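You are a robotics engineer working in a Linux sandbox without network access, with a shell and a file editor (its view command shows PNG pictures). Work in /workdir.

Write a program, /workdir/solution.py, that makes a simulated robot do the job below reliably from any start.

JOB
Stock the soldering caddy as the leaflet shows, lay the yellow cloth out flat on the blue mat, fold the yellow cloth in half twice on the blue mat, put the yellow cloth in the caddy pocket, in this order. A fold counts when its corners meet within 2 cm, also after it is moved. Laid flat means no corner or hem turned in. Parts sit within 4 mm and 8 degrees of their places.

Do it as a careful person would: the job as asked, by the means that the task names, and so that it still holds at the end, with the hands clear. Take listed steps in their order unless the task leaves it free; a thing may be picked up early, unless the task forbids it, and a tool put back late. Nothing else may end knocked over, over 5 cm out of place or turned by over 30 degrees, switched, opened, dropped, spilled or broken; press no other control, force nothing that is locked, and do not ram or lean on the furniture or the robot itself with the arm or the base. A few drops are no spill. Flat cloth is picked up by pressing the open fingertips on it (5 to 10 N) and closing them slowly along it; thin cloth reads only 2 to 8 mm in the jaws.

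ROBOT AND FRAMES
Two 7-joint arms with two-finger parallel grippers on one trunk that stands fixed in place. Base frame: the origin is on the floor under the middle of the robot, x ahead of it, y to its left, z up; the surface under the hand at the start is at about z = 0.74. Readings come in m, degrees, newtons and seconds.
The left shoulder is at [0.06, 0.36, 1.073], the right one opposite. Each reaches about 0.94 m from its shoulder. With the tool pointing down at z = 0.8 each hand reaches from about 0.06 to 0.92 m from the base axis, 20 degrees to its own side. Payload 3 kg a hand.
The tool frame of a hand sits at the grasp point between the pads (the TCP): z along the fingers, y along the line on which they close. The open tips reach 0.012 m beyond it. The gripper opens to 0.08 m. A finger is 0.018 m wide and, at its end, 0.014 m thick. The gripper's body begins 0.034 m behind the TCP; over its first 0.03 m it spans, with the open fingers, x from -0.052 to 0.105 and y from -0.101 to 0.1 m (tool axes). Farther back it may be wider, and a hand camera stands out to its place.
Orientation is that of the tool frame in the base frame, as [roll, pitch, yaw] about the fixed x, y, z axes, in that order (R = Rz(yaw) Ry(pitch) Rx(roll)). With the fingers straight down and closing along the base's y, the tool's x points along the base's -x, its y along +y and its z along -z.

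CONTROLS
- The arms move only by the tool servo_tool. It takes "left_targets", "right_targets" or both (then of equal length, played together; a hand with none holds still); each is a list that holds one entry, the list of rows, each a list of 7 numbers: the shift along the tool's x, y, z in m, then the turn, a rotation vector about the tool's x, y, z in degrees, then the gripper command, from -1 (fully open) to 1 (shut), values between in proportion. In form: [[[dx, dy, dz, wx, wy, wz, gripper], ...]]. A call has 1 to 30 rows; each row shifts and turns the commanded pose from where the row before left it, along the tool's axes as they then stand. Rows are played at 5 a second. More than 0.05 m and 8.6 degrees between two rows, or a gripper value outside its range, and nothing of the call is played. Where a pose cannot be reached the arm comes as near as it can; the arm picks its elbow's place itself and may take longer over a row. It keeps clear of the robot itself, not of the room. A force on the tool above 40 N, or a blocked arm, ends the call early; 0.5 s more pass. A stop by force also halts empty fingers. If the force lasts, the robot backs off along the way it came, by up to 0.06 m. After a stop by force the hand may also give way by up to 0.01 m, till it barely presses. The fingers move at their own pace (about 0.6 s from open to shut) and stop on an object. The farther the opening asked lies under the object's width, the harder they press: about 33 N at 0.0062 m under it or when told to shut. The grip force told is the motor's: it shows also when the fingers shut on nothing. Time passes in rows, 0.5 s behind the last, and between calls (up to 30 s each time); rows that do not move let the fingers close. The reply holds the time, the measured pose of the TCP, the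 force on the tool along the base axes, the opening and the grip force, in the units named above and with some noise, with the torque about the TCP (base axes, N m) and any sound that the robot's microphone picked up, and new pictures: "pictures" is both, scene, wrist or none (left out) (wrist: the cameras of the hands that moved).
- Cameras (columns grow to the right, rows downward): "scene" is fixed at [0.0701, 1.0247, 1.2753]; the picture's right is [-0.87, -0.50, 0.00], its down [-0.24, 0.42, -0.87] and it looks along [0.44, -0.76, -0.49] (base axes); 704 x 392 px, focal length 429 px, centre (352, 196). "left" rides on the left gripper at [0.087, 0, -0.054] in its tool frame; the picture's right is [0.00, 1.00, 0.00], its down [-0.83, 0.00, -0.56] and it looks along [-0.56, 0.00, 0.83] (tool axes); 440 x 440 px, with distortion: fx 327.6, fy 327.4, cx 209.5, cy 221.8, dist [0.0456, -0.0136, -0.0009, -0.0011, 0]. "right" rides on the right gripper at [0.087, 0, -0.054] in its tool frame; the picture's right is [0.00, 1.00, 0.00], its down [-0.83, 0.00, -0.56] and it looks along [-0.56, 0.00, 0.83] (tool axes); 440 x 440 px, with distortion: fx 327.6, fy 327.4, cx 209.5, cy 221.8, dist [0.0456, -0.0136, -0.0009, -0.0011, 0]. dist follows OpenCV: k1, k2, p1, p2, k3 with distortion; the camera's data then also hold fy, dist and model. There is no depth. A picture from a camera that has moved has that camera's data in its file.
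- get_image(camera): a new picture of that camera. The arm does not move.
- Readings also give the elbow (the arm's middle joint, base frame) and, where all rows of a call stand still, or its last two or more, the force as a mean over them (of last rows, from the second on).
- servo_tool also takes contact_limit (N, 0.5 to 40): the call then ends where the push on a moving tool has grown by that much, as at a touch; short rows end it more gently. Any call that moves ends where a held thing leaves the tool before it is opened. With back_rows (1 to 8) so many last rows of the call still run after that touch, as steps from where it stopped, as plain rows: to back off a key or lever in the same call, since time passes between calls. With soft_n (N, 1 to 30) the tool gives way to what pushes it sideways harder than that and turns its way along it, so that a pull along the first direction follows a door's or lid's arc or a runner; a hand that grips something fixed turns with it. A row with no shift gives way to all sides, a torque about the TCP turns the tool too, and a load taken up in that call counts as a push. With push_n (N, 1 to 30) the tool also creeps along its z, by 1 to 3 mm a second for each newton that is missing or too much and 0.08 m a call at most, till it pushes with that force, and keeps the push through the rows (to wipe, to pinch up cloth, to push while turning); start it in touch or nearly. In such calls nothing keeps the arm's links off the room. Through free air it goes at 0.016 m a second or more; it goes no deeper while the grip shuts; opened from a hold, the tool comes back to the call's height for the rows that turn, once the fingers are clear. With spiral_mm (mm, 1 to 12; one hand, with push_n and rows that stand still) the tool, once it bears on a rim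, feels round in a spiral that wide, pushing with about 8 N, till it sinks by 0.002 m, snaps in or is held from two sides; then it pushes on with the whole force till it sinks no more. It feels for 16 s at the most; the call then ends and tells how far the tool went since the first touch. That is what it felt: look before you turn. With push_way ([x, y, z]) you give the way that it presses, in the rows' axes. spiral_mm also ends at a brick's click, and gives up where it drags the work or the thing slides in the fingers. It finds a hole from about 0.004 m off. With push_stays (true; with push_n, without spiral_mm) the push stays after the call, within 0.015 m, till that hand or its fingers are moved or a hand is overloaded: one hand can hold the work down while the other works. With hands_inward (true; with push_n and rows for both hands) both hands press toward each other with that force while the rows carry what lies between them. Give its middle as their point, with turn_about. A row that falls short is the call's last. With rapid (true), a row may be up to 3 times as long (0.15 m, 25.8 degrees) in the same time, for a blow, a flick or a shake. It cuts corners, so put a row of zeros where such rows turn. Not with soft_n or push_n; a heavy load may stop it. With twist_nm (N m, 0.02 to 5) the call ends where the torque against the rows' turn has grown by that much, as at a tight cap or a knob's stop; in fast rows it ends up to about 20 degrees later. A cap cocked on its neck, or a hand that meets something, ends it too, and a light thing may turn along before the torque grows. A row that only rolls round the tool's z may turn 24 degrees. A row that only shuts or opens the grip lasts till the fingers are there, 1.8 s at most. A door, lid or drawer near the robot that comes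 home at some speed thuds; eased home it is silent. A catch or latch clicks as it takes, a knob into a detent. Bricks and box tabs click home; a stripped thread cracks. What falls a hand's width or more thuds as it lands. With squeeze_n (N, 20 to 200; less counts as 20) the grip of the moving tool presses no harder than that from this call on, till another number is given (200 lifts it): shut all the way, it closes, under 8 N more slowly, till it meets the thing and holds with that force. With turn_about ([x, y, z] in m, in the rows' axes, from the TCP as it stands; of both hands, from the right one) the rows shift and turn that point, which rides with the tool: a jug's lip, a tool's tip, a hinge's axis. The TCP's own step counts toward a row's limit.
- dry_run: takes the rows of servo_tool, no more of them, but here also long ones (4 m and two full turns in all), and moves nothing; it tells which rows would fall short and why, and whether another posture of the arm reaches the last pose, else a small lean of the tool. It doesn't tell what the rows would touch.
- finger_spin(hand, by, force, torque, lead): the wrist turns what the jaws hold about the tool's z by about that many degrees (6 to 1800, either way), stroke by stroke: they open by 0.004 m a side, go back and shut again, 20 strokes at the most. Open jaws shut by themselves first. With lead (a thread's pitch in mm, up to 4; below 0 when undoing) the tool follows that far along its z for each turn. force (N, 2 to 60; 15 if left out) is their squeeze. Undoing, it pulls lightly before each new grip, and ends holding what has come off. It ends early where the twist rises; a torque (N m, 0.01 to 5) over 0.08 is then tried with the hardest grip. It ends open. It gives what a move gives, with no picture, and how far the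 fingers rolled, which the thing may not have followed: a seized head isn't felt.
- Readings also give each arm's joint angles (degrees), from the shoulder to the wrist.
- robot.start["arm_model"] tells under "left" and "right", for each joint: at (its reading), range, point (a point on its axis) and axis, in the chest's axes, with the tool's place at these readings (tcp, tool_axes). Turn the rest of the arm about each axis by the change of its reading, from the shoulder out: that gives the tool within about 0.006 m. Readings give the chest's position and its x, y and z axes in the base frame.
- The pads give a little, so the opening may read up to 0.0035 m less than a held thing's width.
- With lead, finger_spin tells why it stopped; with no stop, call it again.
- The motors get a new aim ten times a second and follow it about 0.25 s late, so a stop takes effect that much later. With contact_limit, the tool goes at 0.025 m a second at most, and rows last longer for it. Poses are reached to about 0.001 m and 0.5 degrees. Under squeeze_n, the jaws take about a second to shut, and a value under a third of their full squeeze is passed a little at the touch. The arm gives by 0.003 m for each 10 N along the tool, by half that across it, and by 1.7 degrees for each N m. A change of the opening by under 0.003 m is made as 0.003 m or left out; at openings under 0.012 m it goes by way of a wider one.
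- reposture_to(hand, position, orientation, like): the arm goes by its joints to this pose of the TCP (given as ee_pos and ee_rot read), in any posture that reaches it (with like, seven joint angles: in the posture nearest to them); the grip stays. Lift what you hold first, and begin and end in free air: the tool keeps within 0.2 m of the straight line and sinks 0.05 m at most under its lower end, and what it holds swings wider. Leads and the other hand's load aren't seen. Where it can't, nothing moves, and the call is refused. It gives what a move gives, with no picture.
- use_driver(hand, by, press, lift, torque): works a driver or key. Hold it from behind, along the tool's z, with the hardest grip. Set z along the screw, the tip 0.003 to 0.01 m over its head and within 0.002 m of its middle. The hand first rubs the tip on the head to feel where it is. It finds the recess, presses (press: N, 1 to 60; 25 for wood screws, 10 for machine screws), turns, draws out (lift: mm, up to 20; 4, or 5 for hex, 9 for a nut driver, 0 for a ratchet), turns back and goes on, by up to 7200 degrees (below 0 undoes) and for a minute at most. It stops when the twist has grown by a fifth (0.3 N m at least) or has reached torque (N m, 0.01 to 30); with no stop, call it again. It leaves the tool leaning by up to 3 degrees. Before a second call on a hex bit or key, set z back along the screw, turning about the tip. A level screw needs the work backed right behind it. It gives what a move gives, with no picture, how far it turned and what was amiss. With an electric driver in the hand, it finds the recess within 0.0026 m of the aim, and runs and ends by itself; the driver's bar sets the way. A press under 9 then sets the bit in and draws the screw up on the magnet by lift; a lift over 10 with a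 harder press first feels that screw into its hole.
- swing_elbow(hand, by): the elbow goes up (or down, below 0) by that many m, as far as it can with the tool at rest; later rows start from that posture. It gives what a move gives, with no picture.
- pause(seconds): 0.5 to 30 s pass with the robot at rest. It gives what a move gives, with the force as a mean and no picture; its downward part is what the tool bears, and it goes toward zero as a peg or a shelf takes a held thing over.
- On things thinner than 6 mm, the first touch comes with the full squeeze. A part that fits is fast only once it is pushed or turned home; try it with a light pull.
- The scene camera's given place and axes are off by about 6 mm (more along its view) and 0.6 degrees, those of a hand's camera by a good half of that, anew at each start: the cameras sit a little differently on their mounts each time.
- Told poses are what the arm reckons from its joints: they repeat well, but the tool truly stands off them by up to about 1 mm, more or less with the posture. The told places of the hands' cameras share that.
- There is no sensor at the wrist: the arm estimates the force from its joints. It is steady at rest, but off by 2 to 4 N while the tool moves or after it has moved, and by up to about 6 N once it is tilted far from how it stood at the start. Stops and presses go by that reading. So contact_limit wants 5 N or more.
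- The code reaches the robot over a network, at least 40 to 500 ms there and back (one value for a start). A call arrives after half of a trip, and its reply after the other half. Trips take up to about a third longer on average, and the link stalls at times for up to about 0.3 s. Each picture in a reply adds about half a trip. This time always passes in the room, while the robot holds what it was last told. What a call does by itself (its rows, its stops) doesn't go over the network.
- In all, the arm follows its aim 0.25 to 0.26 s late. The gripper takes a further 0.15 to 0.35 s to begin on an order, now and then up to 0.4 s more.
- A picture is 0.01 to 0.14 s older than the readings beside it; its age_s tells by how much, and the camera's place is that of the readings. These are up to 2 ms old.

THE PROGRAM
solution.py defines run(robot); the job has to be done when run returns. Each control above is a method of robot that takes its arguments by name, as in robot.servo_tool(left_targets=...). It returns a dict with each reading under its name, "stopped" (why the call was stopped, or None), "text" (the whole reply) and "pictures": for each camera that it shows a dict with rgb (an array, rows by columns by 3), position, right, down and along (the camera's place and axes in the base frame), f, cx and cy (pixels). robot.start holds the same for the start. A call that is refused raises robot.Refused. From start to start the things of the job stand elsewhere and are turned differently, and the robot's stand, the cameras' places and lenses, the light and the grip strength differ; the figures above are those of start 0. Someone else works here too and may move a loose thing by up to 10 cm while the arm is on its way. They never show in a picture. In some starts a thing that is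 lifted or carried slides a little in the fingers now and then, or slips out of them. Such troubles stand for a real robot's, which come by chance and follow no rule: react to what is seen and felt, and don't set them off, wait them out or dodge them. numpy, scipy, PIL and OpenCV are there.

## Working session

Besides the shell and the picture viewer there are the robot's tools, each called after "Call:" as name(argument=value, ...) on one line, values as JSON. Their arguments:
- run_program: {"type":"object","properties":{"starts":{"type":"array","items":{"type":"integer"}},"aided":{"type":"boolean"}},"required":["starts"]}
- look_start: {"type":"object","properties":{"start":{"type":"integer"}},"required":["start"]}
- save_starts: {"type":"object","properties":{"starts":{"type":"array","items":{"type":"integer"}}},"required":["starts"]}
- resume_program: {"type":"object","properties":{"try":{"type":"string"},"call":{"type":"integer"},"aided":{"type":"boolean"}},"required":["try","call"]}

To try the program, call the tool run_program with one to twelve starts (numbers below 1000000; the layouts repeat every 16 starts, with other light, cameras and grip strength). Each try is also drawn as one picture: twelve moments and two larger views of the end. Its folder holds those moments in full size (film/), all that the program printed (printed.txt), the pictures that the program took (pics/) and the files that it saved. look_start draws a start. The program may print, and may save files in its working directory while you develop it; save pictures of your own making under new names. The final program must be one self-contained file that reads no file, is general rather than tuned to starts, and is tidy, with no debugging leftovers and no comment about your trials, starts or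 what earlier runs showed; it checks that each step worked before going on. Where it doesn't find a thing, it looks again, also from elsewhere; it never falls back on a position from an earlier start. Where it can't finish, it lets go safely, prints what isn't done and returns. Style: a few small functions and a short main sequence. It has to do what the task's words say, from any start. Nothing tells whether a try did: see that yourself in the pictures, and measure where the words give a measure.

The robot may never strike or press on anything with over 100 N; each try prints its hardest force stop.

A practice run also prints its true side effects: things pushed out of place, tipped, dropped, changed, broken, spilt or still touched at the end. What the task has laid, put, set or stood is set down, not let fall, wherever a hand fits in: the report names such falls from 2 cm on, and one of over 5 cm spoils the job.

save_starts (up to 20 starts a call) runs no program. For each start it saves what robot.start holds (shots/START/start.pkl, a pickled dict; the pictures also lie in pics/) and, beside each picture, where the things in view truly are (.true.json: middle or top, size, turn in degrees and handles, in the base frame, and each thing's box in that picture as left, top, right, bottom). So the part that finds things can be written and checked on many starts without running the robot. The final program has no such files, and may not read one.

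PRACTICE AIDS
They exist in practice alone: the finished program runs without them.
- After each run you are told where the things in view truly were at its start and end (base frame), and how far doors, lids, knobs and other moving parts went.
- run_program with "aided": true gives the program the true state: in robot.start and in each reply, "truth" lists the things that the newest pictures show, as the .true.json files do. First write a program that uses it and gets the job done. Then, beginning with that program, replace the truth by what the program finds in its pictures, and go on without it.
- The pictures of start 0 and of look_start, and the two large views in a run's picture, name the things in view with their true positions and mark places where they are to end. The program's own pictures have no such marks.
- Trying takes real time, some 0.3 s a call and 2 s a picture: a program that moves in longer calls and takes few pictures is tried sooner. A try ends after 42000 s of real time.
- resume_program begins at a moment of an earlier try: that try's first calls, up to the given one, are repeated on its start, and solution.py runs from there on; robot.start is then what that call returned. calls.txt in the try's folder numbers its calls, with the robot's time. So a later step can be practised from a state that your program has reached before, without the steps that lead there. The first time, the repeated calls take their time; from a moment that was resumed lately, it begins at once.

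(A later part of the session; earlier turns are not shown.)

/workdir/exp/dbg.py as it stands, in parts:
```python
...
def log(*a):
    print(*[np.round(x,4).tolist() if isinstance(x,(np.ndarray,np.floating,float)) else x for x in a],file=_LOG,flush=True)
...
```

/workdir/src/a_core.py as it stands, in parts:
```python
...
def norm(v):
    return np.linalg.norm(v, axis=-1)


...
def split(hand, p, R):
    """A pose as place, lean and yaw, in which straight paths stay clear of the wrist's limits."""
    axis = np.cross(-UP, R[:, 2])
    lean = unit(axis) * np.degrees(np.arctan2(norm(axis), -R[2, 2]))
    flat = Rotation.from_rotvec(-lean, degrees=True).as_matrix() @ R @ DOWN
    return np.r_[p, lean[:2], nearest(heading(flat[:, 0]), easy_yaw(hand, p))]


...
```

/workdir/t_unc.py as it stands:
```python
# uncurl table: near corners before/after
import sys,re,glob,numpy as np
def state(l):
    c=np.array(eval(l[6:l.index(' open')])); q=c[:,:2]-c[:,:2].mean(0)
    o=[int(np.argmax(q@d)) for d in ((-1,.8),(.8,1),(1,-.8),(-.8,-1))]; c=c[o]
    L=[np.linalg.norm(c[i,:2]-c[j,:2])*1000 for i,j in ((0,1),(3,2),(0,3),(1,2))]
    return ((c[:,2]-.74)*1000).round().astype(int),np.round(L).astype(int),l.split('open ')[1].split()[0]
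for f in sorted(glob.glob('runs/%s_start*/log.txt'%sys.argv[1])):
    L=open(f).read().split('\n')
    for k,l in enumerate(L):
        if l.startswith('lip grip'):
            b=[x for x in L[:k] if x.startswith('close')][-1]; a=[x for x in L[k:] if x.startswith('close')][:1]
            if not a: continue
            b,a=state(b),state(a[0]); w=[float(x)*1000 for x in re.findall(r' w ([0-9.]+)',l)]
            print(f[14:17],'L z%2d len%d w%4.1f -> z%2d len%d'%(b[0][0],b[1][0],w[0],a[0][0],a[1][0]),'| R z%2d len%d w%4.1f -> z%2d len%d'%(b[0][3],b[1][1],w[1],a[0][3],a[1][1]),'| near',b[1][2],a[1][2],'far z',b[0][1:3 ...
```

```bash
cd /workdir && cat > t_gate.py <<'E'
import sys,re,glob,numpy as np
def P(l): return np.c_[np.array(eval(re.search(r' xy (\[\[.*?\]\])',l)[1])),eval(re.search(r' z (\[.*?\])',l)[1])].astype(float)
rows=[]
for r in sys.argv[2:]:
  for f in sorted(glob.glob('runs/%s_start*/log.txt'%r)):
    L=open(f).read().split('\n')
    for k,l in enumerate(L):
        if l.startswith(sys.argv[1]+' gaps'):
            g=[x for x in L[k:k+4] if 'folded?' in x]
            if not g: continue
            c=P(l); d=[c[i]-c[j] for i in range(4) for j in range(i)]
            xy=np.sort([np.linalg.norm(x[:2]) for x in d]); d3=np.sort([np.linalg.norm(x) for x in d]); n=1 if sys.argv[1]=='ONCE' else -1
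            rows.append((d3[n],'%s xy%3d 3d%3d top%3s %s'%(f[5:8]+'_'+f[14:17],xy[n],d3[n],l.split('top ')[1].split()[0],g[0][9:].replace('.0,',',').replace(', ',','))))
for _,r in sorted(rows): print(r)
E
for t in POCKET TWICE ONCE; do echo $t; python3 t_gate.py $t 037 038 039 040 041 042 043; done
```

```text
POCKET
043_705 xy  7 3d 13 top 33  [3.5,6.5,2.3,2.5] missing [3,4,2,6.0] 1.038
043_715 xy 12 3d 14 top 33  [13.8,11.5,8.4,14.5] missing [10,8,5,11.0] 1.108
043_710 xy 14 3d 17 top 31  [11,9.6,4.9,13.3] missing [8,4,2,10.0] 1.082
043_698 xy 20 3d 20 top 38  [10.9,6.6,9.9,3.1] missing [8,5,2,15.0] 1.08
043_707 xy 13 3d 21 top 35  [5.5,6.6,5,3.4] missing [4,4,4,4.0] 1.064
039_653 xy 22 3d 23 top 36  [14.3,13.5,13.4,5.2] missing [11,6,11,5.0] 1.13
039_643 xy 26 3d 27 top 38  [10.3,8.8,6.6,15.2] missing [9,4,2,13.0] 1.082
039_641 xy 14 3d 28 top 39  [7,3.8,5.2,2.6] missing [4,2,2,3.0] 1.056
043_703 xy 22 3d 28 top 34  [10.4,13.3,8.3,6.3] missing [8,3,8,10.0] 1.107
040_657 xy 29 3d 29 top 34  [11.9,14.1,7.1,5.4] missing [11,7,9,10.0] 1.097
039_650 xy 26 3d 30 top 35  [8.4,10.1,8.3,5.5] missing [8,8,8,3.0] 1.087
039_641 xy 33 3d 33 top 34  [16.8,5.1,9.6,3.6] missing [6,7,5,6.0] 1.101
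040_660 xy 33 3d 37 top 41  [20.4,9.8,1.6,7.6] missing [19,15,3,7.0] 1.086
040_656 xy 34 3d 38 top 37  [11.9,5.8,9.5,3.7] missing [11,6,8,11.0] 1.066
043_697 xy 40 3d 40 top 44  [4.9,16.6,6.2,14.5] missing [5,4,2,13.0] 1.111
040_679 xy 41 3d 42 top 35  [13.3,18.4,5.8,7.0] missing [10,11,8,8.0] 1.118
040_674 xy 39 3d 43 top 48  [16.3,0,11.7,3.2] missing [8,8,6,8.0] 1.068
041_657 xy 85 3d 85 top 35  [13.5,6.4,6.5,3.0] missing [10,11,3,6.0] 1.081
039_642 xy 86 3d 89 top 69  [30.3,9.6,36.7,-0.3] missing [3,29,26,9.0] 1.202
TWICE
043_715 xy 14 3d 14 top 19  [8.2,0.1,6.4,-1.7] missing [6,7,2,4.0] 1.032
038_593 xy 15 3d 15 top 16  [6.3,1.3,5.3,1.5] missing [6,4,3,5.0] 1.033
043_705 xy 13 3d 17 top 16  [5.2,-0.2,3.4,-1.9] missing [4,3,2,4.0] 1.014
039_651 xy 16 3d 18 top 25  [3.2,3.9,0.3,-0.7] missing [6,4,2,4.0] 1.012
039_651 xy 17 3d 18 top 23  [-5.6,5.2,-9.3,-0.1] missing [6,5,1,4.0] 0.954
037_525 xy 14 3d 18 top 21  [4.9,0.1,3,-1.7] missing [4,5,5,4.0] 1.006
039_653 xy 20 3d 20 top 26  [4.8,1.6,4.4,-0.3] missing [7,3,3,5.0] 1.025
043_710 xy 17 3d 20 top 18  [8.1,0.4,5.5,-0.7] missing [7,3,1,4.0] 1.034
038_623 xy 20 3d 21 top 22  [5.2,0.6,5.2,-0.8] missing [5,4,1,4.0] 1.024
043_698 xy 20 3d 21 top 27  [2.8,9.6,-0.2,5.7] missing [8,7,5,10.0] 1.036
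043_707 xy 14 3d 21 top 22  [2.9,3,4.3,1.6] missing [4,3,4,7.0] 1.025
040_657 xy 17 3d 22 top 20  [4.9,3.8,4.5,-2.3] missing [6,4,6,6.0] 1.021
039_650 xy 25 3d 26 top 22  [4.4,-2.7,5.7,-1.6] missing [9,5,6,4.0] 0.998
041_657 xy 26 3d 26 top 26  [5.9,-4,7.3,-2.2] missing [8,5,6,7.0] 0.998
039_650 xy 26 3d 27 top 36  [4.9,-2.8,8.5,-2.1] missing [7,4,5,8.0] 1.004
039_653 xy 16 3d 27 top 23  [4.5,-0.4,1.1,-0.8] missing [6,6,3,4.0] 1.002
039_641 xy 15 3d 27 top 24  [4.1,-1.5,4.1,0.8] missing [2,3,2,4.0] 1.016
040_661 xy 24 3d 27 top 27  [5.6,9.8,4.8,1.1] missing [8,4,0,5.0] 1.055
039_640 xy 18 3d 28 top 25  [4.5,-0.7,4.1,0.5] missing [5,2,2,3.0] 1.021
040_656 xy 21 3d 29 top 22  [3.7,-2.6,4.3,-2.2] missing [6,2,2,4.0] 1.004
039_652 xy 29 3d 29 top 21  [7.7,-1.3,4.4,-1.6] missing [11,4,2,5.0] 1.015
039_653 xy 23 3d 30 top 21  [-0.9,0.2,-2.8,1.0] missing [10,7,2,5.0] 0.971
039_652 xy 30 3d 30 top 19  [2.4,-0.2,-0.4,0.6] missing [10,6,1,9.0] 0.982
039_643 xy 25 3d 30 top 25  [4.7,4.4,3.8,1.3] missing [3,4,3,8.0] 1.032
043_697 xy 28 3d 31 top 22  [3.3,14,0.4,6.9] missing [7,11,1,5.0] 1.061
038_595 xy 15 3d 31 top 31  [2.9,-1.3,3.7,0.1] missing [6,8,3,5.0] 0.998
043_698 xy 30 3d 31 top 31  [3.5,12,1.9,13.2] missing [10,8,1,4.0] 1.074
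039_640 xy 26 3d 32 top 26  [2.5,-1.3,1,-0.5] missing [7,2,2,7.0] 0.992
039_641 xy 33 3d 33 top 17  [8.1,0.5,5,-1.5] missing [9,5,4,5.0] 1.023
039_642 xy 34 3d 34 top 28  [6.4,3.2,5.5,0.7] missing [9,2,1,5.0] 1.039
040_674 xy 31 3d 34 top 26  [3.3,3.4,1.9,-1.5] missing [5,6,1,6.0] 1.006
040_679 xy 32 3d 35 top 35  [6.8,1,5.3,-1.3] missing [10,5,2,6.0] 1.014
040_660 xy 31 3d 35 top 29  [5.2,0.5,4.9,-5.7] missing [13,9,4,5.0] 0.986
038_576 xy 37 3d 37 top 26  [3.9,5.2,2.7,-1.7] missing [7,5,1,3.0] 1.021
043_698 xy 37 3d 37 top 21  [7.3,21.3,0.6,15.0] missing [16,12,1,7.0] 1.106
040_665 xy 34 3d 41 top 24  [3.3,9.2,4.9,5.8] missing [6,10,4,10.0] 1.055
039_655 xy 41 3d 43 top 25  [7.7,15.8,11.9,9.9] missing [7,3,18,11.0] 1.112
038_631 xy 44 3d 44 top 24  [7.6,14.9,11.1,9.2] missing [6,3,18,9.0] 1.102
043_703 xy 47 3d 48 top 23  [4.9,9.4,3.7,3.0] missing [4,2,5,8.0] 1.054
039_651 xy 46 3d 50 top 39  [5.2,18.1,5.4,7.2] missing [13,14,14,8.0] 1.072
038_602 xy100 3d100 top 33  [0.4,38,29.3,4.2] missing [2,3,23,14.0] 1.196
038_600 xy112 3d114 top 45  [3.4,29.4,21.5,7.7] missing [3,10,13,13.0] 1.187
ONCE
038_593 xy  1 3d  4 top 11  [4.4,1.9,2.5,1.0] missing [4,4,2,0.0] 1.01
038_623 xy  1 3d  5 top 14  [5.2,-0.2,2.7,-1.0] missing [4,3,1,0.0] 0.999
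043_703 xy  3 3d  5 top 14  [2.7,1.5,-2.9,-0.6] missing [4,3,1,1.0] 0.987
043_698 xy  3 3d  6 top 12  [1.3,1.7,0,1.8] missing [5,2,1,1.0] 1.0
039_642 xy  4 3d  6 top 13  [2.6,0.9,4.6,-0.8] missing [4,3,1,1.0] 1.008
043_705 xy  3 3d  7 top 11  [1.7,2.9,0.4,1.4] missing [4,3,1,0.0] 1.007
043_688 xy  7 3d  7 top 14  [2.3,-0.1,2.6,0.1] missing [3,6,1,1.0] 0.999
039_651 xy  6 3d  7 top 11  [1.7,1,1.5,0.9] missing [4,4,2,1.0] 1.006
043_690 xy  5 3d  7 top 11  [5.8,-2.6,3.5,0.1] missing [2,2,1,3.0] 1.005
043_701 xy  6 3d  8 top 14  [4.3,1.2,3.2,-1.5] missing [5,3,1,1.0] 1.006
040_661 xy  6 3d  8 top 15  [3.6,3,2.8,0.5] missing [4,4,3,1.0] 1.009
041_657 xy  4 3d  9 top 10  [2.8,2.9,-0.5,2.0] missing [3,2,4,0.0] 1.009
039_640 xy  6 3d 10 top 23  [2.1,-0,1.8,0.0] missing [6,4,1,2.0] 0.991
043_697 xy  3 3d 11 top 14  [2.9,2.9,-0.2,3.4] missing [5,4,1,1.0] 1.01
040_656 xy  6 3d 11 top 20  [2,-0.2,2.1,0.4] missing [6,5,1,0.0] 0.995
043_698 xy  7 3d 13 top 13  [3.3,4.1,-1.4,1.5] missing [5,3,2,1.0] 1.009
039_650 xy  5 3d 13 top 14  [3.3,1.8,-0.1,0.2] missing [5,4,2,1.0] 1.003
043_710 xy  4 3d 13 top 16  [3.2,2.5,0.3,2.8] missing [3,3,1,0.0] 1.008
038_631 xy  1 3d 14 top 15  [4.3,1.6,0.5,1.0] missing [4,3,2,1.0] 1.0
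040_679 xy  6 3d 14 top 18  [2.7,3.6,-1.6,1.4] missing [5,5,2,2.0] 1.002
038_602 xy  7 3d 14 top 14  [4.7,2.8,1,-1.1] missing [4,4,2,1.0] 1.005
039_642 xy  7 3d 14 top 19  [4.7,1.2,3.7,-1.6] missing [7,5,2,1.0] 1.003
039_653 xy  7 3d 14 top 16  [0.6,2.5,-0.2,0.9] missing [4,5,2,1.0] 0.998
043_707 xy  5 3d 15 top 16  [1.1,2,-3.5,2.7] missing [4,5,1,2.0] 0.997
039_641 xy  6 3d 16 top 17  [3,2,2.6,0.2] missing [4,5,1,1.0] 1.006
040_657 xy  5 3d 16 top 17  [2.7,0.7,1.3,0.5] missing [3,3,1,1.0] 1.002
040_680 xy  1 3d 17 top 18  [3.5,3,-1.8,-0.6] missing [2,10,1,2.0] 0.993
043_692 xy 17 3d 17 top 16  [8.8,-7.8,2.2,2.9] missing [6,11,5,2.0] 0.991
039_641 xy 12 3d 18 top 20  [5.3,-1,2.6,-0.2] missing [3,4,1,0.0] 1.004
039_652 xy  8 3d 19 top 18  [4.7,1.7,-0.1,-0.1] missing [5,3,2,1.0] 1.002
040_682 xy  9 3d 19 top 24  [3.7,2.1,0.2,0.7] missing [6,6,1,1.0] 1.0
043_715 xy 19 3d 19 top 16  [2.2,2.3,1.5,1.1] missing [2,6,1,1.0] 1.002
039_642 xy 15 3d 19 top 22  [7.2,2.3,2.4,1.9] missing [4,1,1,1.0] 1.016
039_643 xy 11 3d 20 top 24  [2.9,4.1,-2,-0.2] missing [6,5,2,1.0] 1.0
039_655 xy 20 3d 20 top 26  [2.9,0.9,-0.3,-1.4] missing [5,0,1,2.0] 0.974
039_655 xy 14 3d 20 top 22  [5.5,4.2,1,-0.5] missing [2,5,3,1.0] 1.005
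038_595 xy  6 3d 20 top 23  [2.4,-1.1,-0,-1.2] missing [2,4,1,0.0] 0.987
039_643 xy 15 3d 21 top 16  [2.6,2.5,-1.1,2.6] missing [4,6,1,2.0] 1.005
039_651 xy 14 3d 21 top 19  [2.3,0.1,4.3,-0.9] missing [0,3,1,1.0] 1.005
040_665 xy 13 3d 25 top 22  [1.5,1.6,1.7,1.1] missing [6,4,2,1.0] 1.003
040_660 xy 20 3d 25 top 23  [5,2.5,-2.5,0.5] missing [9,4,1,2.0] 1.004
039_653 xy 18 3d 25 top 33  [4.2,-1,3.1,-1.3] missing [4,4,1,1.0] 0.997
038_576 xy 22 3d 25 top 17  [3.1,-0,1,0.2] missing [4,1,1,1.0] 0.999
039_646 xy 17 3d 25 top 21  [2.8,1.8,0.6,0.6] missing [4,7,2,2.0] 0.998
038_600 xy 17 3d 26 top 22  [3.5,1.3,-2.9,0.6] missing [7,7,2,4.0] 0.989
040_674 xy 18 3d 31 top 26  [4.8,2.6,1.5,-0.7] missing [6,5,1,1.0] 1.002
043_690 xy 34 3d 35 top 15  [10.1,13.8,6.7,2.0] missing [3,8,4,1.0] 1.053
043_715 xy 38 3d 38 top 14  [8.2,15.7,3.8,1.6] missing [4,9,3,1.0] 1.042
043_692 xy 43 3d 43 top 15  [6.3,-0.9,0,15.5] missing [6,9,1,0.0] 1.026
042_657 xy163 3d163 top 72  [-77.8,6.8,-93.4,-4.6] missing [37,7,8,28.0] 0.683
```

```bash
cd /workdir
cat src/d_find.py src/d_stock.py
```

```text
# ---------------------------------------------------------------- finding the parts

def tints(rgb):
    r, g, b = np.moveaxis(np.float32(rgb), -1, 0)
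    total = r + g + b + 0.6
    return np.stack([(r - b) / total, 0.6 * (2 * g - r - b) / total, 0.13 * np.log(total)], -1)


def classify(view, parts, grey):
    """Notes for each pixel the name of the part whose colour it has."""
    names, colours = zip(*[(part.name, c) for part in parts for c in part.colours], *[("", c) for c in BACKGROUNDS])
    known = tints(colours)
    nearest_colour = np.argmax(tints(view.rgb / grey) @ known.T - (known ** 2).sum(1) / 2, -1)
    nearest_colour[np.median(view.rgb, 2) > 243] = names.index("cleaner bottle")
    view.masks = {name: np.isin(nearest_colour, [i for i, n in enumerate(names) if n == name]) for name in set(names)}
    return view


def likeness(view, part, others):
    """1 where the picture has the part's colour, 0 where it has not, and nan where something may hide the part."""
    nearer = [o for o in others if o.pose and o is not part and (not part.pose or norm(o.pose[0] - view.at) < norm(part.pose[0] - view.at))]
    gap = np.ones((int(0.021 * view.scale(part.pose[0] if part.pose else above(view.at, 0))) | 1,) * 2)
    own = cv2.morphologyEx(np.uint8(view.masks[part.name]), cv2.MORPH_CLOSE, gap) > 0
    hidden = view.covered_by(view.fingers, 2) | view.covered_by([s for o in nearer for s in o.at()], 1) & ~own
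    return np.where(hidden, np.nan, blurred(own, 0.7))


def likely_places(views, likes, part, around):
    """The few places where the pictures agree on a patch of the part's colour and size."""
    grid = np.mgrid[-0.2:0.3:0.006, -0.3:0.48:0.006, 0.755:0.81:0.017].transpose(1, 2, 3, 0) + [*around[:2], 0]
    votes = 0
    for view, like in zip(views, likes):
        sigma, like = 0.25 * part.size.mean() * view.scale(around), np.nan_to_num(like)
        votes = votes + np.sqrt(sample(np.maximum(blurred(like, sigma) - 0.8 * blurred(like, 2.5 * sigma), 0), view.pixels(grid)))
    votes = votes.max(2)
    peaks = (votes * (votes == ndimage.maximum_filter(votes, 15))).ravel()
    return [grid[:, :, 0].reshape(-1, 3)[i] for i in np.argsort(-peaks)[:4] if peaks[i] > 0.6 * peaks.max()]


def attitudes(part):
    """The ways in which a part can stand or lie."""
    rests = [np.eye(3), turn([1, 0, 0], 90)] + [turn([0, 1, 0], 90)] * part.is_box
    even = part.is_box or len(part.solids) == 1
    yaws = range(0, 180 if even else 360, 15)
    return [turn(UP, yaw) @ R for i, R in enumerate(rests) for yaw in (yaws if i or part.is_box else [0])]


def match(view, like, solids, middle, shifts):
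    """How well the solids, shifted in several ways, fill a patch of their colour and leave none round them."""
    inner = view.covered_by(solids)
    x, y, w, h = cv2.boundingRect(np.uint8(inner))
    if not w:
        return np.zeros(len(shifts))
    inner = np.pad(np.uint8(inner[y:y + h, x:x + w]), 5)
    rim = cv2.dilate(inner, np.ones((11, 11))) - cv2.dilate(inner, np.ones((3, 3)))
    patch = np.pad(like, 45, constant_values=np.nan)[y:y + h + 90, x:x + w + 90]
    scores = cv2.matchTemplate(np.float32(np.nan_to_num(patch - 0.4)), np.float32(inner), cv2.TM_CCORR)
    scores -= 0.6 * cv2.matchTemplate(np.float32(np.nan_to_num(patch)), np.float32(rim), cv2.TM_CCORR)
    return sample(scores, view.pixels(middle + shifts) - view.pixels(middle) + 40) / view.scale(middle) ** 2


def rough_poses(views, likes, part, place):
    """The part's two likeliest poses near a place."""
    shifts, found = np.mgrid[-0.024:0.025:0.003, -0.024:0.025:0.003, 0:0.036:0.005].reshape(3, -1).T, []
    for R in attitudes(part):
        p = above(place, part.depth(R))
        scores = sum(match(view, like, part.at((p, R)), p, shifts) for view, like in zip(views, likes))
        found.append((scores.max(), (p + shifts[np.argmax(scores)], R)))
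    return [pose for _, pose in sorted(found, key=lambda pair: -pair[0])[:2]]


def refine(views, likes, part, pose, freedom, reaches, axes=np.eye(3)):
    """The pose, changed along and about the axes as far as freedom lets it, that fits the part's outline to the pictures."""
    x = np.zeros(6)

    def moved(x):
        p, R = shifted(pose, ((x * freedom).reshape(2, 3) @ axes.T).ravel())
        return p, R if part.is_box else swing(pose[1][:, 2], R[:, 2]) @ pose[1]

    def misfits(x):
        p, R = moved(x)
        return [misfit(v, p + (points - now[0]) @ now[1] @ R.T, *rest) for v, (points, *rest) in zip(views, marks)]

    for reach in reaches:
        now = moved(x)
        marks = [edges(view, like, part.at(now), reach) for view, like in zip(views, likes)]
        x = best_fit(misfits, x, reach)
    weights = np.concatenate([mark[3] for mark in marks])
    return moved(x), (weights * np.exp(-(np.concatenate(misfits(x)) / (weights + 1e-6)) ** 2)).sum() / max(len(weights), 30 * len(views))


def at_rest(part, pose):
    """The nearest pose in which the part has a face or its side level on the mat, the board or the caddy."""
    p, R = pose
    axis = R[:, np.argmax(abs(R[2]))] if part.is_box else R[:, 2] if abs(R[2, 2]) > 0.7 else unit(UP - R[2, 2] * R[:, 2])
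    R = swing(axis * np.sign(axis[2]), UP) @ R
    level = min((MAT, BOARD, CADDY_TOP), key=lambda z: abs(z + part.depth(R) - p[2]))
    return np.r_[p[:2], level + part.depth(R)], R


ANY_WAY = np.array([0.02, 0.02, 0.02, 0.4, 0.4, 0.4])
ON_THE_LEVEL = np.array([0.02, 0.02, 0, 0, 0, 0.4])


def settle(views, likes, part, pose):
    """The best fit near a rough pose: level, unless the pictures clearly show the part tilted."""
    free = refine(views, likes, part, pose, ANY_WAY, (8, 6, 4, 3, 2))
    level = refine(views, likes, part, at_rest(part, pose), ON_THE_LEVEL, (6, 3, 2))
    return max((free[0], free[1] - 0.08), level, refine(views, likes, part, at_rest(part, free[0]), ON_THE_LEVEL, (3, 2)), key=lambda fit: fit[1])


def locate(views, part, others, caddy):
    """Finds a part's pose in several pictures, on the caddy only if it is nowhere else."""
    part.pose, part.sure, body = None, 0, placed(box((-0.122, -0.285, -0.022), (0.122, 0.082, 0)), caddy)
    likes, fits = [likeness(view, part, others) for view in views], [(None, 0.25)]
    for searched in ([np.where(v.covered_by([body]), np.nan, like) for v, like in zip(views, likes)], likes):
        fits += [settle(views, likes, part, pose) for place in likely_places(views, searched, part, caddy[0])
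                 for pose in rough_poses(views, searched, part, place)]
        pose, support = max(fits, key=lambda fit: fit[1])
        if support > 0.4:
            break
    locate.fits = fits[1:]  #DEV
    part.pose = pose
    return support  #DEV


def top_mark(view, like, part, pose):
    """How clearly a picture shows a box's label or a lid's seam where this pose has it."""
    eye, (wide, deep, tall) = (view.at - pose[0]) @ pose[1], part.size
    if part.is_box:
        spots = np.array([[(x * wide, np.sign(eye[1]) * deep / 2, z * tall) for x in np.linspace(-0.35, 0.35, 15)] for z in (0.2, 0.27, -0.2, -0.27)])
        shades = sample(view.rgb[..., 1] + 0 * like, view.pixels(placed(spots, pose)), np.nan) + 20
        return np.nan_to_num(np.log(shades[:2].sum(0) / shades[2:].sum(0))).mean() * max(abs(unit(eye)[1]) - 0.2, 0) / 3
    spots = np.array([circle(wide / 2, tall / 2 - part.lid + z) for z in np.arange(-0.0025, 0.0026, 0.0005)])
    facing = spots[0, :, :2] @ unit(eye[:2]) > wide / 3
    shades = sample(view.rgb.max(2) + 0 * like, view.pixels(placed(spots[:, facing], pose)), np.nan) + 1
    return np.median(np.nan_to_num((shades[:-4] + shades[4:]) / 2 / shades[2:-2] - 1), 1).max()


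def find_top(views, likes, part):
    """Turns the pose of a box or can end for end, as its label or lid tells; in doubt it is taken to be upright."""
    turns = (0, 180, 90, 270)[:4 if part.is_box and part.size[2] < 1.2 * part.size[0] else 2]
    if part.is_box or part.lid:
        poses = [(part.pose[0], part.pose[1] @ turn([0, 1, 0], a)) for a in turns]
        marks = np.array([sum(top_mark(*seen, part, pose) for seen in zip(views, likes)) + 0.03 * pose[1][2, 2] for pose in poses])
        if views: log("  top", part.name, marks.round(3), part.sure)  #DEV
        marks[0] += part.sure
        part.pose, part.sure = poses[np.argmax(marks)], np.diff(np.sort(marks))[-1]
# ---------------------------------------------------------------- stocking: looking

MOUNT = np.array([0.004, 0.004, 0.004, 0.007, 0.007, 0.007])
RIGHT_REST = np.array([0.42, -0.66, 1.1]), tool(0)


def look_around(rig, caddy, yaws):
    """Pictures of the board and the mat round it from several sides."""
    rig.lift(["left"], CRUISE)
    middle, views = placed(np.array([0, 0.16, 0]), caddy)[:2], []
    for yaw in sorted(yaws, reverse=bool(split("left", *rig.pose("left"))[5] > -50)):
        rig.go({"left": [(*camera_at(above(middle - toward(yaw) * 0.15, 0.4), yaw, 13), 0.08)]})
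        rig.unwind("left")
        views.append(rig.view("left"))
    return views


def set_right_camera(rig, parts, caddy):
    """Sets the right camera's mount right by the caddy's holes."""
    rig.travel("left", above(caddy[0][:2] + [0, 0.3], 0.28), tool(-60))
    views = []
    for offset, height, yaw in (((-0.02, -0.2), 0.36, 80), ((0, -0.12), 0.18, 100), ((-0.12, -0.1), 0.28, 30)):
        rig.travel("right", *in_reach("right", above(caddy[0][:2] + offset, height), tool(yaw)))
        views.append(rig.view("right"))
    rig.mount["right"] = fit_caddy(views, parts, caddy, np.zeros(6), np.r_[0.0005, 0.0005, 0.0002, 0, 0, 0.002, MOUNT], (14, 8, 4, 2, 2))[1]
    log("right mount", rig.mount["right"], np.concatenate(fit_caddy.last[1]).std())  #DEV
    rig.travel("right", *RIGHT_REST)


def meet_bench(rig):
    """Finds the caddy, uses its holes to set the cameras' mounts right, and finds the parts."""
    parts = leaflet_parts()
    rig.lift(HANDS, 0.3)
    rig.travel("right", *RIGHT_REST)
    for place in ((0.4, 0.25, 1.17), (0.4, 0.05, 1.17), (0.4, 0.5, 1.17), (0.48, 0.25, 1.12), (0.3, 0.25, 1.2)):
        rig.go({"left": [(*camera_at(np.array(place), 0, 18), 0.08)]})
        views = [rig.view("left")]
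        caddy = find_caddy(views[0], parts)
        if caddy:
            break
    else:
        raise Unfinished("the caddy was not found")
    for yaw in SIDES[0]:
        rig.go({"left": [(above(caddy[0], 0.17), tool(yaw))]})
        views.append(rig.view("left"))
    views += look_around(rig, caddy, SIDES[0])
    caddy, rig.mount["left"] = fit_caddy(views[1:], parts, caddy, np.zeros(6), np.r_[0.01, 0.01, 0.0002, 0, 0, 0.05, MOUNT], (14, 8, 4, 2, 2))
    log("caddy", caddy[0], heading(caddy[1][:, 0]), rig.mount["left"])  #DEV
    views[0].aim(rig.mount["left"])
    bench = Bench(caddy, parts, views[-3:])
    survey(bench, [bench.note(view) for view in views][-3:])
    set_right_camera(rig, parts, caddy)
    return bench


def shows(view, part, others):
    """The share of the part's upper body that has its colour in a picture; nan if it can't be seen there."""
    spots = np.array([(x, y, part.shoulder - z) for x in (-0.004, 0.004) for y in (-0.004, 0.004) for z in (0.002, 0.008)])
    return np.mean(sample(likeness(view, part, others), view.pixels(placed(spots, part.pose)), np.nan))


def survey(bench, views):
    """Checks the seated parts and finds the others."""
    for part in bench.parts:
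        if part.seated:  #DEV
            q, sup = refine(views, [likeness(v, part, bench.parts) for v in views], part, part.pose, ANY_WAY, (6, 4, 3, 2))  #DEV
            log("  seated", part.name, np.array([shows(view, part, bench.parts) for view in views]).round(1), "%.2f" % sup, ((q[0] - part.pose[0]) * 1000).round(1), "%.1f" % angle_between(q[1], part.pose[1]))  #DEV
        part.seated = part.seated and sum(shows(view, part, bench.parts) < 0.4 for view in views) < 2
        part.pose, part.views = part.pose if part.seated else None, views
    loose = [part for part in bench.parts if not part.seated]
    for part in loose:
        locate(views, part, bench.parts, bench.caddy)
    for part in (part for part in loose if part.pose):
        likes = [likeness(view, part, bench.parts) for view in views]
        find_top(views if part.is_box else [], likes, part)
        part.pose, support = settle(views, likes, part, part.pose)
        part.seated = norm(part.pose[0] - bench.seat(part, 0)[0]) < 0.005 and part.tilt() < 8
        tell(part, "survey %.2f" % support)  #DEV


def look_again(rig, bench, part):
    """Takes a close look at a part; tells whether it and its neighbours are still about where they were."""
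    views, before = [bench.note(rig.view("left")), *part.views], part.pose
    likes = [likeness(view, part, bench.parts) for view in views]
    part.pose, support = refine(views[:1], likes, part, before, ON_THE_LEVEL, (10, 5, 3, 2))
    if part.views and norm(part.pose[0] - before[0]) < 0.004:
        part.pose = settle(views, likes, part, part.pose)[0]
    gone = [other for other in bench.parts if other.pose and not other.seated and norm(other.pose[0] - other.missed_at) > 0.005
            and shows(views[0], other, bench.parts) < 0.2]
    for other in gone:
        other.missed_at = other.pose[0]
    tell(part, "again %.2f moved %s gone %s" % (support, np.round((part.pose[0] - before[0]) * 1000, 1), [o.name for o in gone]))  #DEV
    find_top(views[:1], likes, part)
    return not gone and (support > 0.2 or np.isnan(shows(views[0], part, bench.parts)))


# ---------------------------------------------------------------- stocking: planning

SIDES = (70, -50, -170), (40, -30, -120), (10, -80, -160)
SLACK, TIGHT = 0.012, 0.005
CRUISE = 0.195


def ease(terrain, pose, opening):
    """How comfortably the left hand comes down to a pose; below 0 it can't."""
    (p, R), high = pose, (above(pose[0], CRUISE), pose[1])
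    reach = min(reach_left("left", *pose), reach_left("left", *high)) if R[2, 2] < -0.47 else -1
    folded = norm((p - 0.21 * R[:, 2] - SHOULDER["left"])[:2]) < 0.4
    room = terrain.room_for_hand(pose, opening) if reach > -0.052 * folded else 0
    if room < 0.0005 or not terrain.bench.under_shelf(high):
        return -9
    wrist = min(150 - abs(split("left", p, R)[5] - easy_yaw("left", p - 0.21 * R[:, 2])), 2 * (wrist_bend("left", *high) - 20))
    return -9 if wrist < 0 else 1 + 150 * min(room, 0.007) + 8 * min(reach, 0.03) + min(wrist, 50) / 200 - np.arccos(min(-R[2, 2], 1)) / 1.6


def grips_on(part, pose):
    """The tool poses that hold a part, each with the width held and a worth; a short one that lies may be held by its ends."""
    p, R = pose
    if not part.is_box and R[2, 2] < 0.999:
        R = R @ turn(UP, heading(R[2]))
    depths = {min(depth, part.shoulder) for depth in (0.001, 0.009, 0.018, 0.03)}
    pitches = {side * pitch for side in (1, -1) for pitch in (0, 15, 30, 35, 40, 45, 60, 75, 90, 105, 120)}
    for spin, pitch, depth in itertools.product(range(0, 360, 90 if part.is_box else 15), pitches, depths):
        q, S = compose((p, R), (UP * (part.shoulder - depth), tool(spin, pitch)))
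        width = part.size[0 if spin % 180 else 1]
        if S[2, 2] < -0.47 and abs(S[2, 1]) < 0.3:
            lowest = p[2] - part.depth(R) + 0.004 + tip_depth(S, width + SLACK)
            for rise in (0, 0.0045)[:1 + (q[2] < lowest)]:
                yield (np.r_[q[:2], max(q[2], lowest + rise)], S), width, 0.3 * (depth > 0.005) - 5 * depth - abs(S[2, 1]) - 100 * rise
    for side, pitch in itertools.product((90, -90), (0, 20, -20)):
        if abs(R[2, 2]) < 0.3 and part.size[2] < 0.066:
            S = tool(heading(R[:, 2]) + side, pitch)
            yield (p + UP * max(0.004 + tip_depth(S, part.size[2] + SLACK) - part.depth(R), 0), S), part.size[2], -1


def picks(bench, part, others):
    """The grips that the hand can get to between other solids, the best first: worth, tool pose, width held and opening."""
    found, terrain = [], Terrain(bench, others + [0.88 * solid + 0.12 * part.pose[0] for solid in part.at()])
    for pose, width, worth in grips_on(part, part.pose):
        for slack, loss in ((SLACK, 0), (TIGHT, 0.6)):
            comfort = ease(terrain, pose, width + slack)
            if comfort > 0:
                found.append((worth + comfort - loss, pose, width, width + slack))
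                break
    return sorted(found, key=lambda pick: -pick[0])


def boxed_in(bench, part):
    """Whether a part would be much harder to get at once those before it are seated."""
    earlier = bench.parts[:bench.parts.index(part)]
    seated = [solid for other in earlier for solid in other.at(bench.seat(other, 90))]
    now, then = (max([0] + [pick[0] for pick in picks(bench, part, others)])
                 for others in (bench.solids([part]), bench.solids(earlier + [part]) + seated))
    return then < min(1.6, now - 0.3)


def free_spots(bench, terrain, to_stay=False):
    """Two places on the mat beside the board with room round them; what is to stay there keeps off the handiest one."""
    spots = placed(np.mgrid[-0.1:0.13:0.02, 0.275:0.43:0.02, -0.018:-0.017].reshape(3, -1).T, bench.caddy)
    radii = norm(spots[:, :2] - SHOULDER["left"][:2])
    worths = np.minimum(terrain.room(spots), 0.07 if to_stay else 0.11) - 0.2 * abs(radii - (0.62 if to_stay else 0.44))
    best = spots[np.argmax(worths)]
    return [best, spots[np.argmax(worths - (norm(spots - best) < 0.07))]]


def can_be_raised(terrain, part, pose, uprights):
    """Whether a part that lies in this pose could be stood up in one go."""
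    grips = ((hand, compose(inverse(pose), hand), width) for hand, width, _ in grips_on(part, pose))
    return any(grip[1][2, 2] < -0.47 and ease(terrain, hand, width + SLACK) > 1
               and any(ease(terrain, compose(goal, grip), width + TIGHT) > 1 for goal in uprights) for hand, grip, width in grips)


def goals_for(bench, terrain, part, seat):
    """Where to take a part next, as lists of poses, the best list first: into its hole, upright on the mat, or lying there."""
    if seat and part.tilt() < 6:
        yield [bench.seat(part, yaw) for yaw in ((90, 270) if part.is_box else range(0, 360, 15))]
    turns = [turn(UP, yaw) for yaw in range(0, 360, 30)]
    for to_stay in [True] * (not seat) + [False]:
        uprights = [(above(spot, part.size[2] / 2), R) for spot in free_spots(bench, terrain, to_stay) for R in turns]
        yield uprights
    lying = at_rest(part, part.pose)[1] if 45 < part.tilt() < 135 else turn([1, 0, 0], 90)
    poses = [(above(p, part.depth(lying)), R @ lying) for p, R in uprights]
    yield [(p, R) for p, R in poses if (norm(p - part.pose[0]) > 0.04 or angle_between(R, lying) > 45) and can_be_raised(terrain, part, (p, R), uprights)]


def path_between(start, end):
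    """Straight up, across at a safe height, and straight down."""
    return [(above(start[0], max(CRUISE, start[0][2] - MAT)), start[1]), (above(end[0], CRUISE), end[1]), end]


def plan_shift(rig, bench, part, seat):
    """The best grip (in the part's axes), the width held, the opening and the part's goal; None if there is no way."""
    choices, terrain = picks(bench, part, bench.solids([part])), Terrain(bench, bench.solids([part]))
    for goals in goals_for(bench, terrain, part, seat):
        plans = []
        for worth, pose, width, opening in choices:
            grip = compose(inverse(part.pose), pose)
            for goal in goals * (len(plans) < 200):
                end = compose(goal, grip)
                comfort = ease(terrain, end, width + TIGHT) - angle_between(pose[1], end[1]) / 900
                plans += [(worth + comfort, pose, end, (grip, width, opening, goal))] * bool(comfort > 0)
        plans.sort(key=lambda plan: -plan[0])
        for worth, pose, end, plan in [plans[i] for i in (0, 1, 3, 7, 15, 30, 60, 120) if i < len(plans)]:
            ways = {"left": path_between(rig.pose("left"), pose) + path_between(pose, end)}
            high = [row[:2] for row in rig.tracks(ways, 0.24)["left"][3:] if row[0][2] > MAT + CRUISE - 0.001]
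            if all(terrain.room_for_hand(row, 0.08) > 0.004 and bench.under_shelf(row) for row in high) and rig.can_reach(ways):
                log("  plan", part.name, "%.2f" % worth, len(choices), len(plans), "pick", split("left", *pose).round(3), "%.4f" % terrain.room_for_hand(pose, plan[2]), "put", split("left", *end).round(3), "%.4f" % terrain.room_for_hand(end, plan[1] + TIGHT), "w", np.array(plan[1:3]))  #DEV
                return plan


# ---------------------------------------------------------------- stocking: moving a part

def come_above(rig, pose, opening):
    ways = path_between(rig.pose("left"), pose)[:2]
    arrived = rig.go({"left": [ways[0], (*ways[1], opening)]})
    rig.unwind("left")
    return arrived


def feel_down(rig, pose, last, opening):
    """Goes down to a pose, the last stretch by touch; tells how far above it the hand ended."""
    stopped = rig.move({"left": [(*raised(pose, last), opening)]}, 0.12)
    for attempt in range(3):
        if not (stopped or rig.is_at("left", *pose, 0.0035)):
            stopped = rig.move({"left": [(*pose, opening)]}, 0.05, contact_limit=7)
    return rig.pose("left")[0][2] - pose[0][2]


def release(rig, opening):
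    """Opens the fingers a little and goes straight up."""
    pose = rig.pose("left")
    rig.play({"left": [(*pose, opening)] * 3})
    rig.move({"left": [raised(pose, 0.008), raised(pose, 0.03), (above(pose[0], CRUISE), None)]}, 0.15)


def holds(rig, width):
    return -0.005 < rig.width("left") - width < 0.002


def take(rig, part, grip, width, opening):
    """Grips the part; tells whether the hand holds it."""
    pose, top = compose(part.pose, grip), np.vstack(part.at())[:, 2].max()
    rig.go({"left": [(above(pose[0], CRUISE - 0.02), pose[1], opening)]})
    if feel_down(rig, pose, top + 0.025 - pose[0][2], opening) < 0.003:
        rig.play({"left": [(*pose, 0)]}, squeeze_n=20)
        say(rig, "  gripped %.4f" % width, ["left"])  #DEV
        if holds(rig, width):
            part.views = []
            return True
    release(rig, opening)


def in_hand(rig, bench, part, grip):
    """Looks at the held part, which may have slid; gives the picture and the grip as it now is."""
    view, hand = bench.note(rig.view("left")), rig.pose("left")
    part.pose = before = compose(hand, inverse(grip))
    freedom = np.array([0.002, 0.001, 0.006, 0.005, 0.06, 0.01])
    pose, support = refine([view], [likeness(view, part, bench.parts)], part, before, freedom, (16, 10, 5, 3, 2), hand[1])
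    slid = placed(-UP * part.size[2] / 2, pose) - placed(-UP * part.size[2] / 2, before)
    log("  in hand %.2f" % support, "foot", (slid * 1000).round(1), "turn", (np.degrees(Rotation.from_matrix(pose[1] @ before[1].T).as_rotvec()) @ hand[1]).round(1), "w", rig.width("left"))  #DEV
    if support > 0.25 and (norm(slid) > 0.0045 or angle_between(pose[1], before[1]) > 3.5):
        part.pose = pose
    tell(part, "held")  #DEV
    return view, compose(inverse(part.pose), hand)


def hover(rig, bench, part, grip, goal):
    """Brings the held part just over its goal and looks at it there; gives the picture and the grip."""
    end = compose(goal, grip)
    if come_above(rig, end, 0):
        rig.go({"left": [raised(end, 0.05)]}, 0.15)
    return in_hand(rig, bench, part, grip)


def insert(rig, bench, part, grip, width, goal):
    """Puts the held part into its hole, and failing that back on the mat; tells whether it is seated."""
    for attempt in range(3):
        view, grip = hover(rig, bench, part, grip, goal)
        if not holds(rig, width):
            return False
        seen = fit_caddy([view], bench.parts, bench.caddy, rig.mount["left"], np.r_[0.001, 0.001, np.zeros(10)], (4, 2, 2))[0]
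        log("  hole", ((seen[0] - bench.caddy[0]) * 1000).round(1))  #DEV
        end = compose((goal[0] + seen[0] - bench.caddy[0] - 0.002 * UP, goal[1]), grip)
        short = feel_down(rig, end, CADDY_TOP - HOLE_FLOOR + 0.008, 0)
        say(rig, "  down %.4f" % short, ["left"])  #DEV
        if 0.005 < short < 0.035:
            rig.play({"left": [(*rig.pose("left"), 0)] * 5}, push_n=8, spiral_mm=4, push_way=(-end[1][2]).tolist())
            short = rig.pose("left")[0][2] - end[0][2]
            say(rig, "  spiral %.4f" % short, ["left"])  #DEV
        if short < 0.015 and holds(rig, width):
            release(rig, width + TIGHT)
            part.pose, part.seated = goal, True
            return True
    spot = free_spots(bench, Terrain(bench, bench.solids([part])))[0]
    set_down(rig, bench, part, grip, width, (above(spot, part.size[2] / 2), goal[1]))
    return False


def set_down(rig, bench, part, grip, width, goal):
    """Sets the held part down on the mat; tells whether that went as planned."""
    end = compose(goal, hover(rig, bench, part, grip, goal)[1])
    if not holds(rig, width):
        return False
    short = feel_down(rig, raised(end, -0.003), 0.028, 0)
    say(rig, "  down %.4f" % short, ["left"])  #DEV
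    release(rig, width + SLACK)
    part.pose = goal
    return short < 0.009


def viewpoint(bench, part):
    """A pose from which the left camera has a close look at a part."""
    poses = [in_reach("left", above(part.pose[0][:2] - toward(-30) * back, CRUISE), tool(-30)) for back in (0.03, 0.07, 0.11, 0.2)]
    return next(filter(bench.under_shelf, poses), poses[-1])


def shift(rig, bench, part, seat):
    """Takes a part one step on toward its hole, or out of the way; tells whether all went as planned, None if there is no way."""
    if part.tilt() > 6 and part.views:
        come_above(rig, viewpoint(bench, part), 0.08)
        if not look_again(rig, bench, part):
            return False
    plan = plan_shift(rig, bench, part, seat)
    if not plan:
        return None
    (grip, width, opening, goal), before = plan, part.pose
    if not (come_above(rig, compose(before, grip), 0.08) and look_again(rig, bench, part)):
        return False
    if norm(part.pose[0] - before[0]) > 0.004 or angle_between(part.pose[1], before[1]) > 8:
        return True
    put = insert if norm(goal[0] - bench.seat(part, 0)[0]) < 0.001 else set_down
    return bool(take(rig, part, grip, width, opening) and put(rig, bench, part, grip, width, goal))


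def advance(rig, bench, aside):
    """Takes the next part of the leaflet a step on, after moving aside what is in its way or would be boxed in."""
    loose = [part for part in bench.parts if not part.seated]
    if not (loose and loose[0].pose):
        return False
    others = [part for part in loose[1:] if part.pose and part not in aside]
    early = [part for part in others if part.tilt() > 45 and boxed_in(bench, part)]
    for part in early + loose[:1] + sorted(others, key=lambda other: norm(other.pose[0] - loose[0].pose[0])):
        say(rig, "== %s" % part.name, [])  #DEV
        done = shift(rig, bench, part, part is loose[0])
        if done is not None:
            aside += [part] * (not part.views)
            return done


def stock(rig, bench):
    """Seats the parts in the leaflet's order, looking them all over whenever something is amiss and at the end."""
    sides, aside = itertools.cycle(SIDES), []
    for step in range(32):
        if not advance(rig, bench, aside):
            survey(bench, [bench.note(view) for view in look_around(rig, bench.caddy, next(sides))])
            if all(part.seated for part in bench.parts):
                return
    raise Unfinished("not in the caddy: " + ", ".join(part.name for part in bench.parts if not part.seated))
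```

```bash
cd /workdir && grep -n -A14 "^carried" runs/043_start697/log.txt | cut -c1-200; grep -h "pocket room" runs/043*/log.txt; grep -A3 "fetch back" runs/043_start7{03,10}/log.txt | cut -c1-200; sed -n 1,99p src/c_parts.py
```

```text
138:carried gaps [30, 36, 48, 51, 63, 66] xy [[612, 96], [600, 50], [658, 61], [639, 82]] z [54, 48, 78, 56] top 209 open 0.1
139-comb gaps [11, 17, 28, 33, 38, 41] xy [[606, 99], [605, 58], [606, 65], [611, 90]] z [11, 11, 27, 15] top 121 open 0.2
140-  pocket room [0.014000000432133675, 0.017000000923871994]
141-down gaps [8, 19, 20, 27, 32, 40] xy [[560, 97], [561, 57], [551, 72], [561, 89]] z [15, 15, 22, 17] top 47 open 0.25
142-  unwind left [-26.5, -16.6, 28.5, 142.8, 10.3, 52.1, -65.4] [2.8, -14.6, -0.3, 142.8, -0.3, 51.9, -57.3]
143-  unwind right [25.6, 42.5, 28.3, 65.0, -15.1, 104.5, 8.7] [42.7, 39.1, 1.0, 66.0, -0.4, 102.9, 0.3]
144-close [[0.56, 0.097, 0.755], [0.561, 0.057, 0.755], [0.549, 0.077, 0.762], [0.561, 0.089, 0.757]] open 0.27 top 0.784 
145-POCKET gaps [8, 18, 24, 24, 32, 40] xy [[560, 97], [561, 57], [549, 77], [561, 89]] z [15, 15, 22, 17] top 44 open 0.27
146-  inside 0.1073
147-  folded? [4.9, 16.6, 6.2, 14.5] missing [5.0, 4.0, 2.0, 13.0] 1.111
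148-state [[0.56, 0.097, 0.755], [0.561, 0.057, 0.755], [0.549, 0.077, 0.762], [0.561, 0.089, 0.757]] open 0.27 top 0.784 
149-  flat? 0.162 [0.1649, 0.0891] [0.003, 0.0, 0.02, 0.02] 0.0173
150-  flat? 0.162 [0.1649, 0.0891] [0.003, 0.0, 0.02, 0.02] 0.0173
151-close [[0.56, 0.097, 0.755], [0.561, 0.057, 0.755], [0.549, 0.077, 0.762], [0.561, 0.089, 0.757]] open 0.27 top 0.784 
152-  fetch back
  pocket room [0.014000000432133675, 0.017000000923871994]
  pocket room [0.012799999676644802, 0.017000000923871994]
  pocket room [0.014999999664723873, 0.017000000923871994]
  pocket room [0.017000000923871994, 0.017000000923871994]
  pocket room [0.017000000923871994, 0.017000000923871994]
  pocket room [0.014999999664723873, 0.017000000923871994]
  pocket room [0.017000000923871994, 0.017000000923871994]
runs/043_start703/log.txt:  fetch back
runs/043_start703/log.txt-pinched Ridge 4 stretch [0.08] t 682.4 real 4103 | r [0.4326, 0.0454, 0.7697] F [-1.3, 0.1, 7.1] w 0.0022
runs/043_start703/log.txt-state [[0.525, -0.327, 0.747], [0.582, -0.395, 0.741], [0.55, -0.268, 0.747], [0.548, -0.181, 0.754]] open 0.31 top 0.79 
runs/043_start703/log.txt-  flat? 0.303 [0.1106, 0.2664] [0.03, 0.035, 0.004, 0.034] 0.0333
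--
runs/043_start710/log.txt:  fetch back
runs/043_start710/log.txt-pinched Ridge 4 stretch [0.11] t 763.2 real 4403 | r [0.5421, -0.0288, 0.7701] F [0.5, 0.1, 6.2] w 0.002
runs/043_start710/log.txt-state [[0.572, -0.375, 0.741], [0.634, -0.479, 0.741], [0.633, -0.297, 0.744], [0.522, -0.244, 0.75]] open 0.36 top 0.788 
runs/043_start710/log.txt-  flat? 0.352 [0.1216, 0.2716] [0.032, 0.029, 0.0, 0.033] 0.0288
# ---------------------------------------------------------------- the parts and the caddy

BOARD, HOLE_FLOOR, CADDY_TOP = 0.75, 0.754, 0.772


class Part:
    """A part with its hole and colours. Its own axes have z toward its top and a box's wide side along x.

    A round part is given by (height, radius) pairs from its foot up, a box by its size, a lid by its height, all in mm.
    """

    def __init__(self, name, hole, colours, profile=None, size=None, lid=0):
        self.name, self.hole, self.colours, self.is_box = name, np.array(hole) / 1000, colours, profile is None
        self.size = np.array(size or [2 * profile[0][1]] * 2 + [profile[-1][0]]) / 1000
        self.pose, self.seated, self.sure, self.views, self.missed_at = None, False, 0, [], np.zeros(3)
        self.lid, half = lid / 1000, self.size / 2
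        if self.is_box:
            self.solids, self.shoulder = [box(-half, half)], half[2]
        else:
            rims = [circle(r / 1000, z / 1000 - half[2]) for z, r in profile]
            self.solids, self.shoulder = [np.r_[a, b] for a, b in zip(rims, rims[1:]) if b[0, 2] > a[0, 2]], rims[1][0, 2]

    def at(self, pose=None):
        p, R = pose or self.pose
        return [p + corners @ R.T for corners in self.solids]

    def depth(self, R):
        """How far the part reaches below its middle."""
        return -(np.vstack(self.solids) @ R[2]).min()

    def tilt(self):
        return np.degrees(np.arccos(np.clip(self.pose[1][2, 2], -1, 1)))


def leaflet_parts():
    """The parts in the order of the leaflet's steps; colours are multiples of the board's grey."""
    return [
        Part("swab box", (78, -31), [(1.64, 1.09, 1.2), (0.61, 0.31, 0.4)], size=(42, 24, 76)),
        Part("cleaner bottle", (78, 31), [(2.44, 2.26, 2.1), (1.39, 1.31, 1.0)], [(0, 20), (74.5, 20), (79, 11), (92, 11)]),
        Part("flux bottle", (26, -31), [(1.25, 0.66, 0.07), (1.27, 0.86, 0.46)], [(0, 14), (54, 14), (58, 8), (66, 8), (66, 4), (81, 1)]),
        Part("solder tube", (26, 31), [(0.1, 0.42, 0.95), (0.41, 0.65, 1.22)], [(0, 10), (78, 10)], lid=8),
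        Part("braid box", (-22, -31), [(0.25, 0.18, 0.23), (0.05, 0.02, 0.03)], size=(48, 18, 52)),
        Part("mask bottle", (-22, 31), [(0.49, 0.17, 0.74), (0.88, 0.58, 1.09)], [(0, 12), (48, 12), (52, 7), (60, 7), (60, 3.5), (72, 1)]),
        Part("tinner pot", (-74, 31), [(1.1, 0.2, 0.1), (1.73, 0.71, 0.66)], [(0, 22.5), (35, 22.5)], lid=8),
        Part("paste jar", (-74, -31), [(0.15, 0.84, 0.34), (0.58, 0.9, 0.6)], [(0, 17), (44, 17)], lid=10),
    ]


BACKGROUNDS = [(0.63, 0.79, 0.8), (0.52, 0.66, 0.64), (0.5, 0.83, 0.94), (0.23, 0.49, 0.62), (0.08, 0.19, 0.26), (0.65, 0.71, 0.42), (1.7, 1.36, 0.2)]


def hole_rim(part, wider):
    """The outline of a part's hole, or of the ring round it, in the caddy's axes."""
    x, y = part.size[1::-1] / 2 + 0.001 + wider
    return np.r_[part.hole, 0] + (box((-x, -y, 0), (x, y, 0))[::2] if part.is_box else circle(x, 0))


def dark_rims(parts):
    """The outlines of the dark patches on the caddy's top; the first two rings are too pale to count."""
    return [hole_rim(part, 0.003 * (i > 1)) for i, part in enumerate(parts)]


def find_caddy(view, parts):
    """The caddy's pose, roughly, from the pattern of its holes; None if it isn't in the picture."""
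    step, best = 0.003, (0.45, None)
    centre = view.on_level([view.K[:2, 2]], CADDY_TOP)[0]
    grid = centre + np.mgrid[-0.3:0.3:step, -0.3:0.3:step, 0:1][..., 0].transpose(1, 2, 0)
    top = sample(view.rgb.min(2), view.pixels(grid))
    for yaw in range(-180, 180, 5):
        R, pattern = turn(UP, yaw), np.full((85, 85), 0.5, np.float32)
        for rim, shade in zip([box((-0.106, -0.065, 0), (0.106, 0.065, 0))] + dark_rims(parts), [1.0] + [0.0] * 8):
            cv2.fillConvexPoly(pattern, cv2.convexHull(np.int32(((rim @ R.T)[:, 1::-1] / step + 42) * 16)), shade, shift=4)
        _, score, _, (column, row) = cv2.minMaxLoc(cv2.matchTemplate(top, pattern, cv2.TM_CCOEFF_NORMED))
        if score > best[0]:
            best = score, (grid[row + 42, column + 42], R)
    log("  caddy", best[0])  #DEV
    return best[1]


def fit_caddy(views, parts, caddy, mount, freedom, reaches):
    """The caddy's pose and the camera's mount that bring the rings of the empty holes into line with the pictures."""
    rims = [rim for rim, part in zip(dark_rims(parts), parts) if not part.seated]
    solids = [solid for part in parts if part.pose for solid in part.at()]
    darks = [np.where(v.covered_by([*v.fingers, *solids], 4), np.nan, -v.rgb.min(2) / 100) for v in views]
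    x = np.zeros(12)

    def misfits(x):
        p, R = shifted(caddy, (x * freedom)[:6])
        for view in views:
            view.aim(mount + (x * freedom)[6:])
        return [misfit(v, p + (points - now[0]) @ now[1] @ R.T, *rest) * v.scale(p) / 2000 for v, (points, *rest) in zip(views, marks)]

    for reach in reaches:
        now = shifted(caddy, (x * freedom)[:6])
        marks = [edges(v, dark, [now[0] + rim @ now[1].T for rim in rims], reach) for v, dark in zip(views, darks)]
        x = best_fit(misfits, x, reach)
        misfits(x)
    fit_caddy.last = marks, misfits(x)  #DEV
    return shifted(caddy, (x * freedom)[:6]), mount + (x * freedom)[6:]
```

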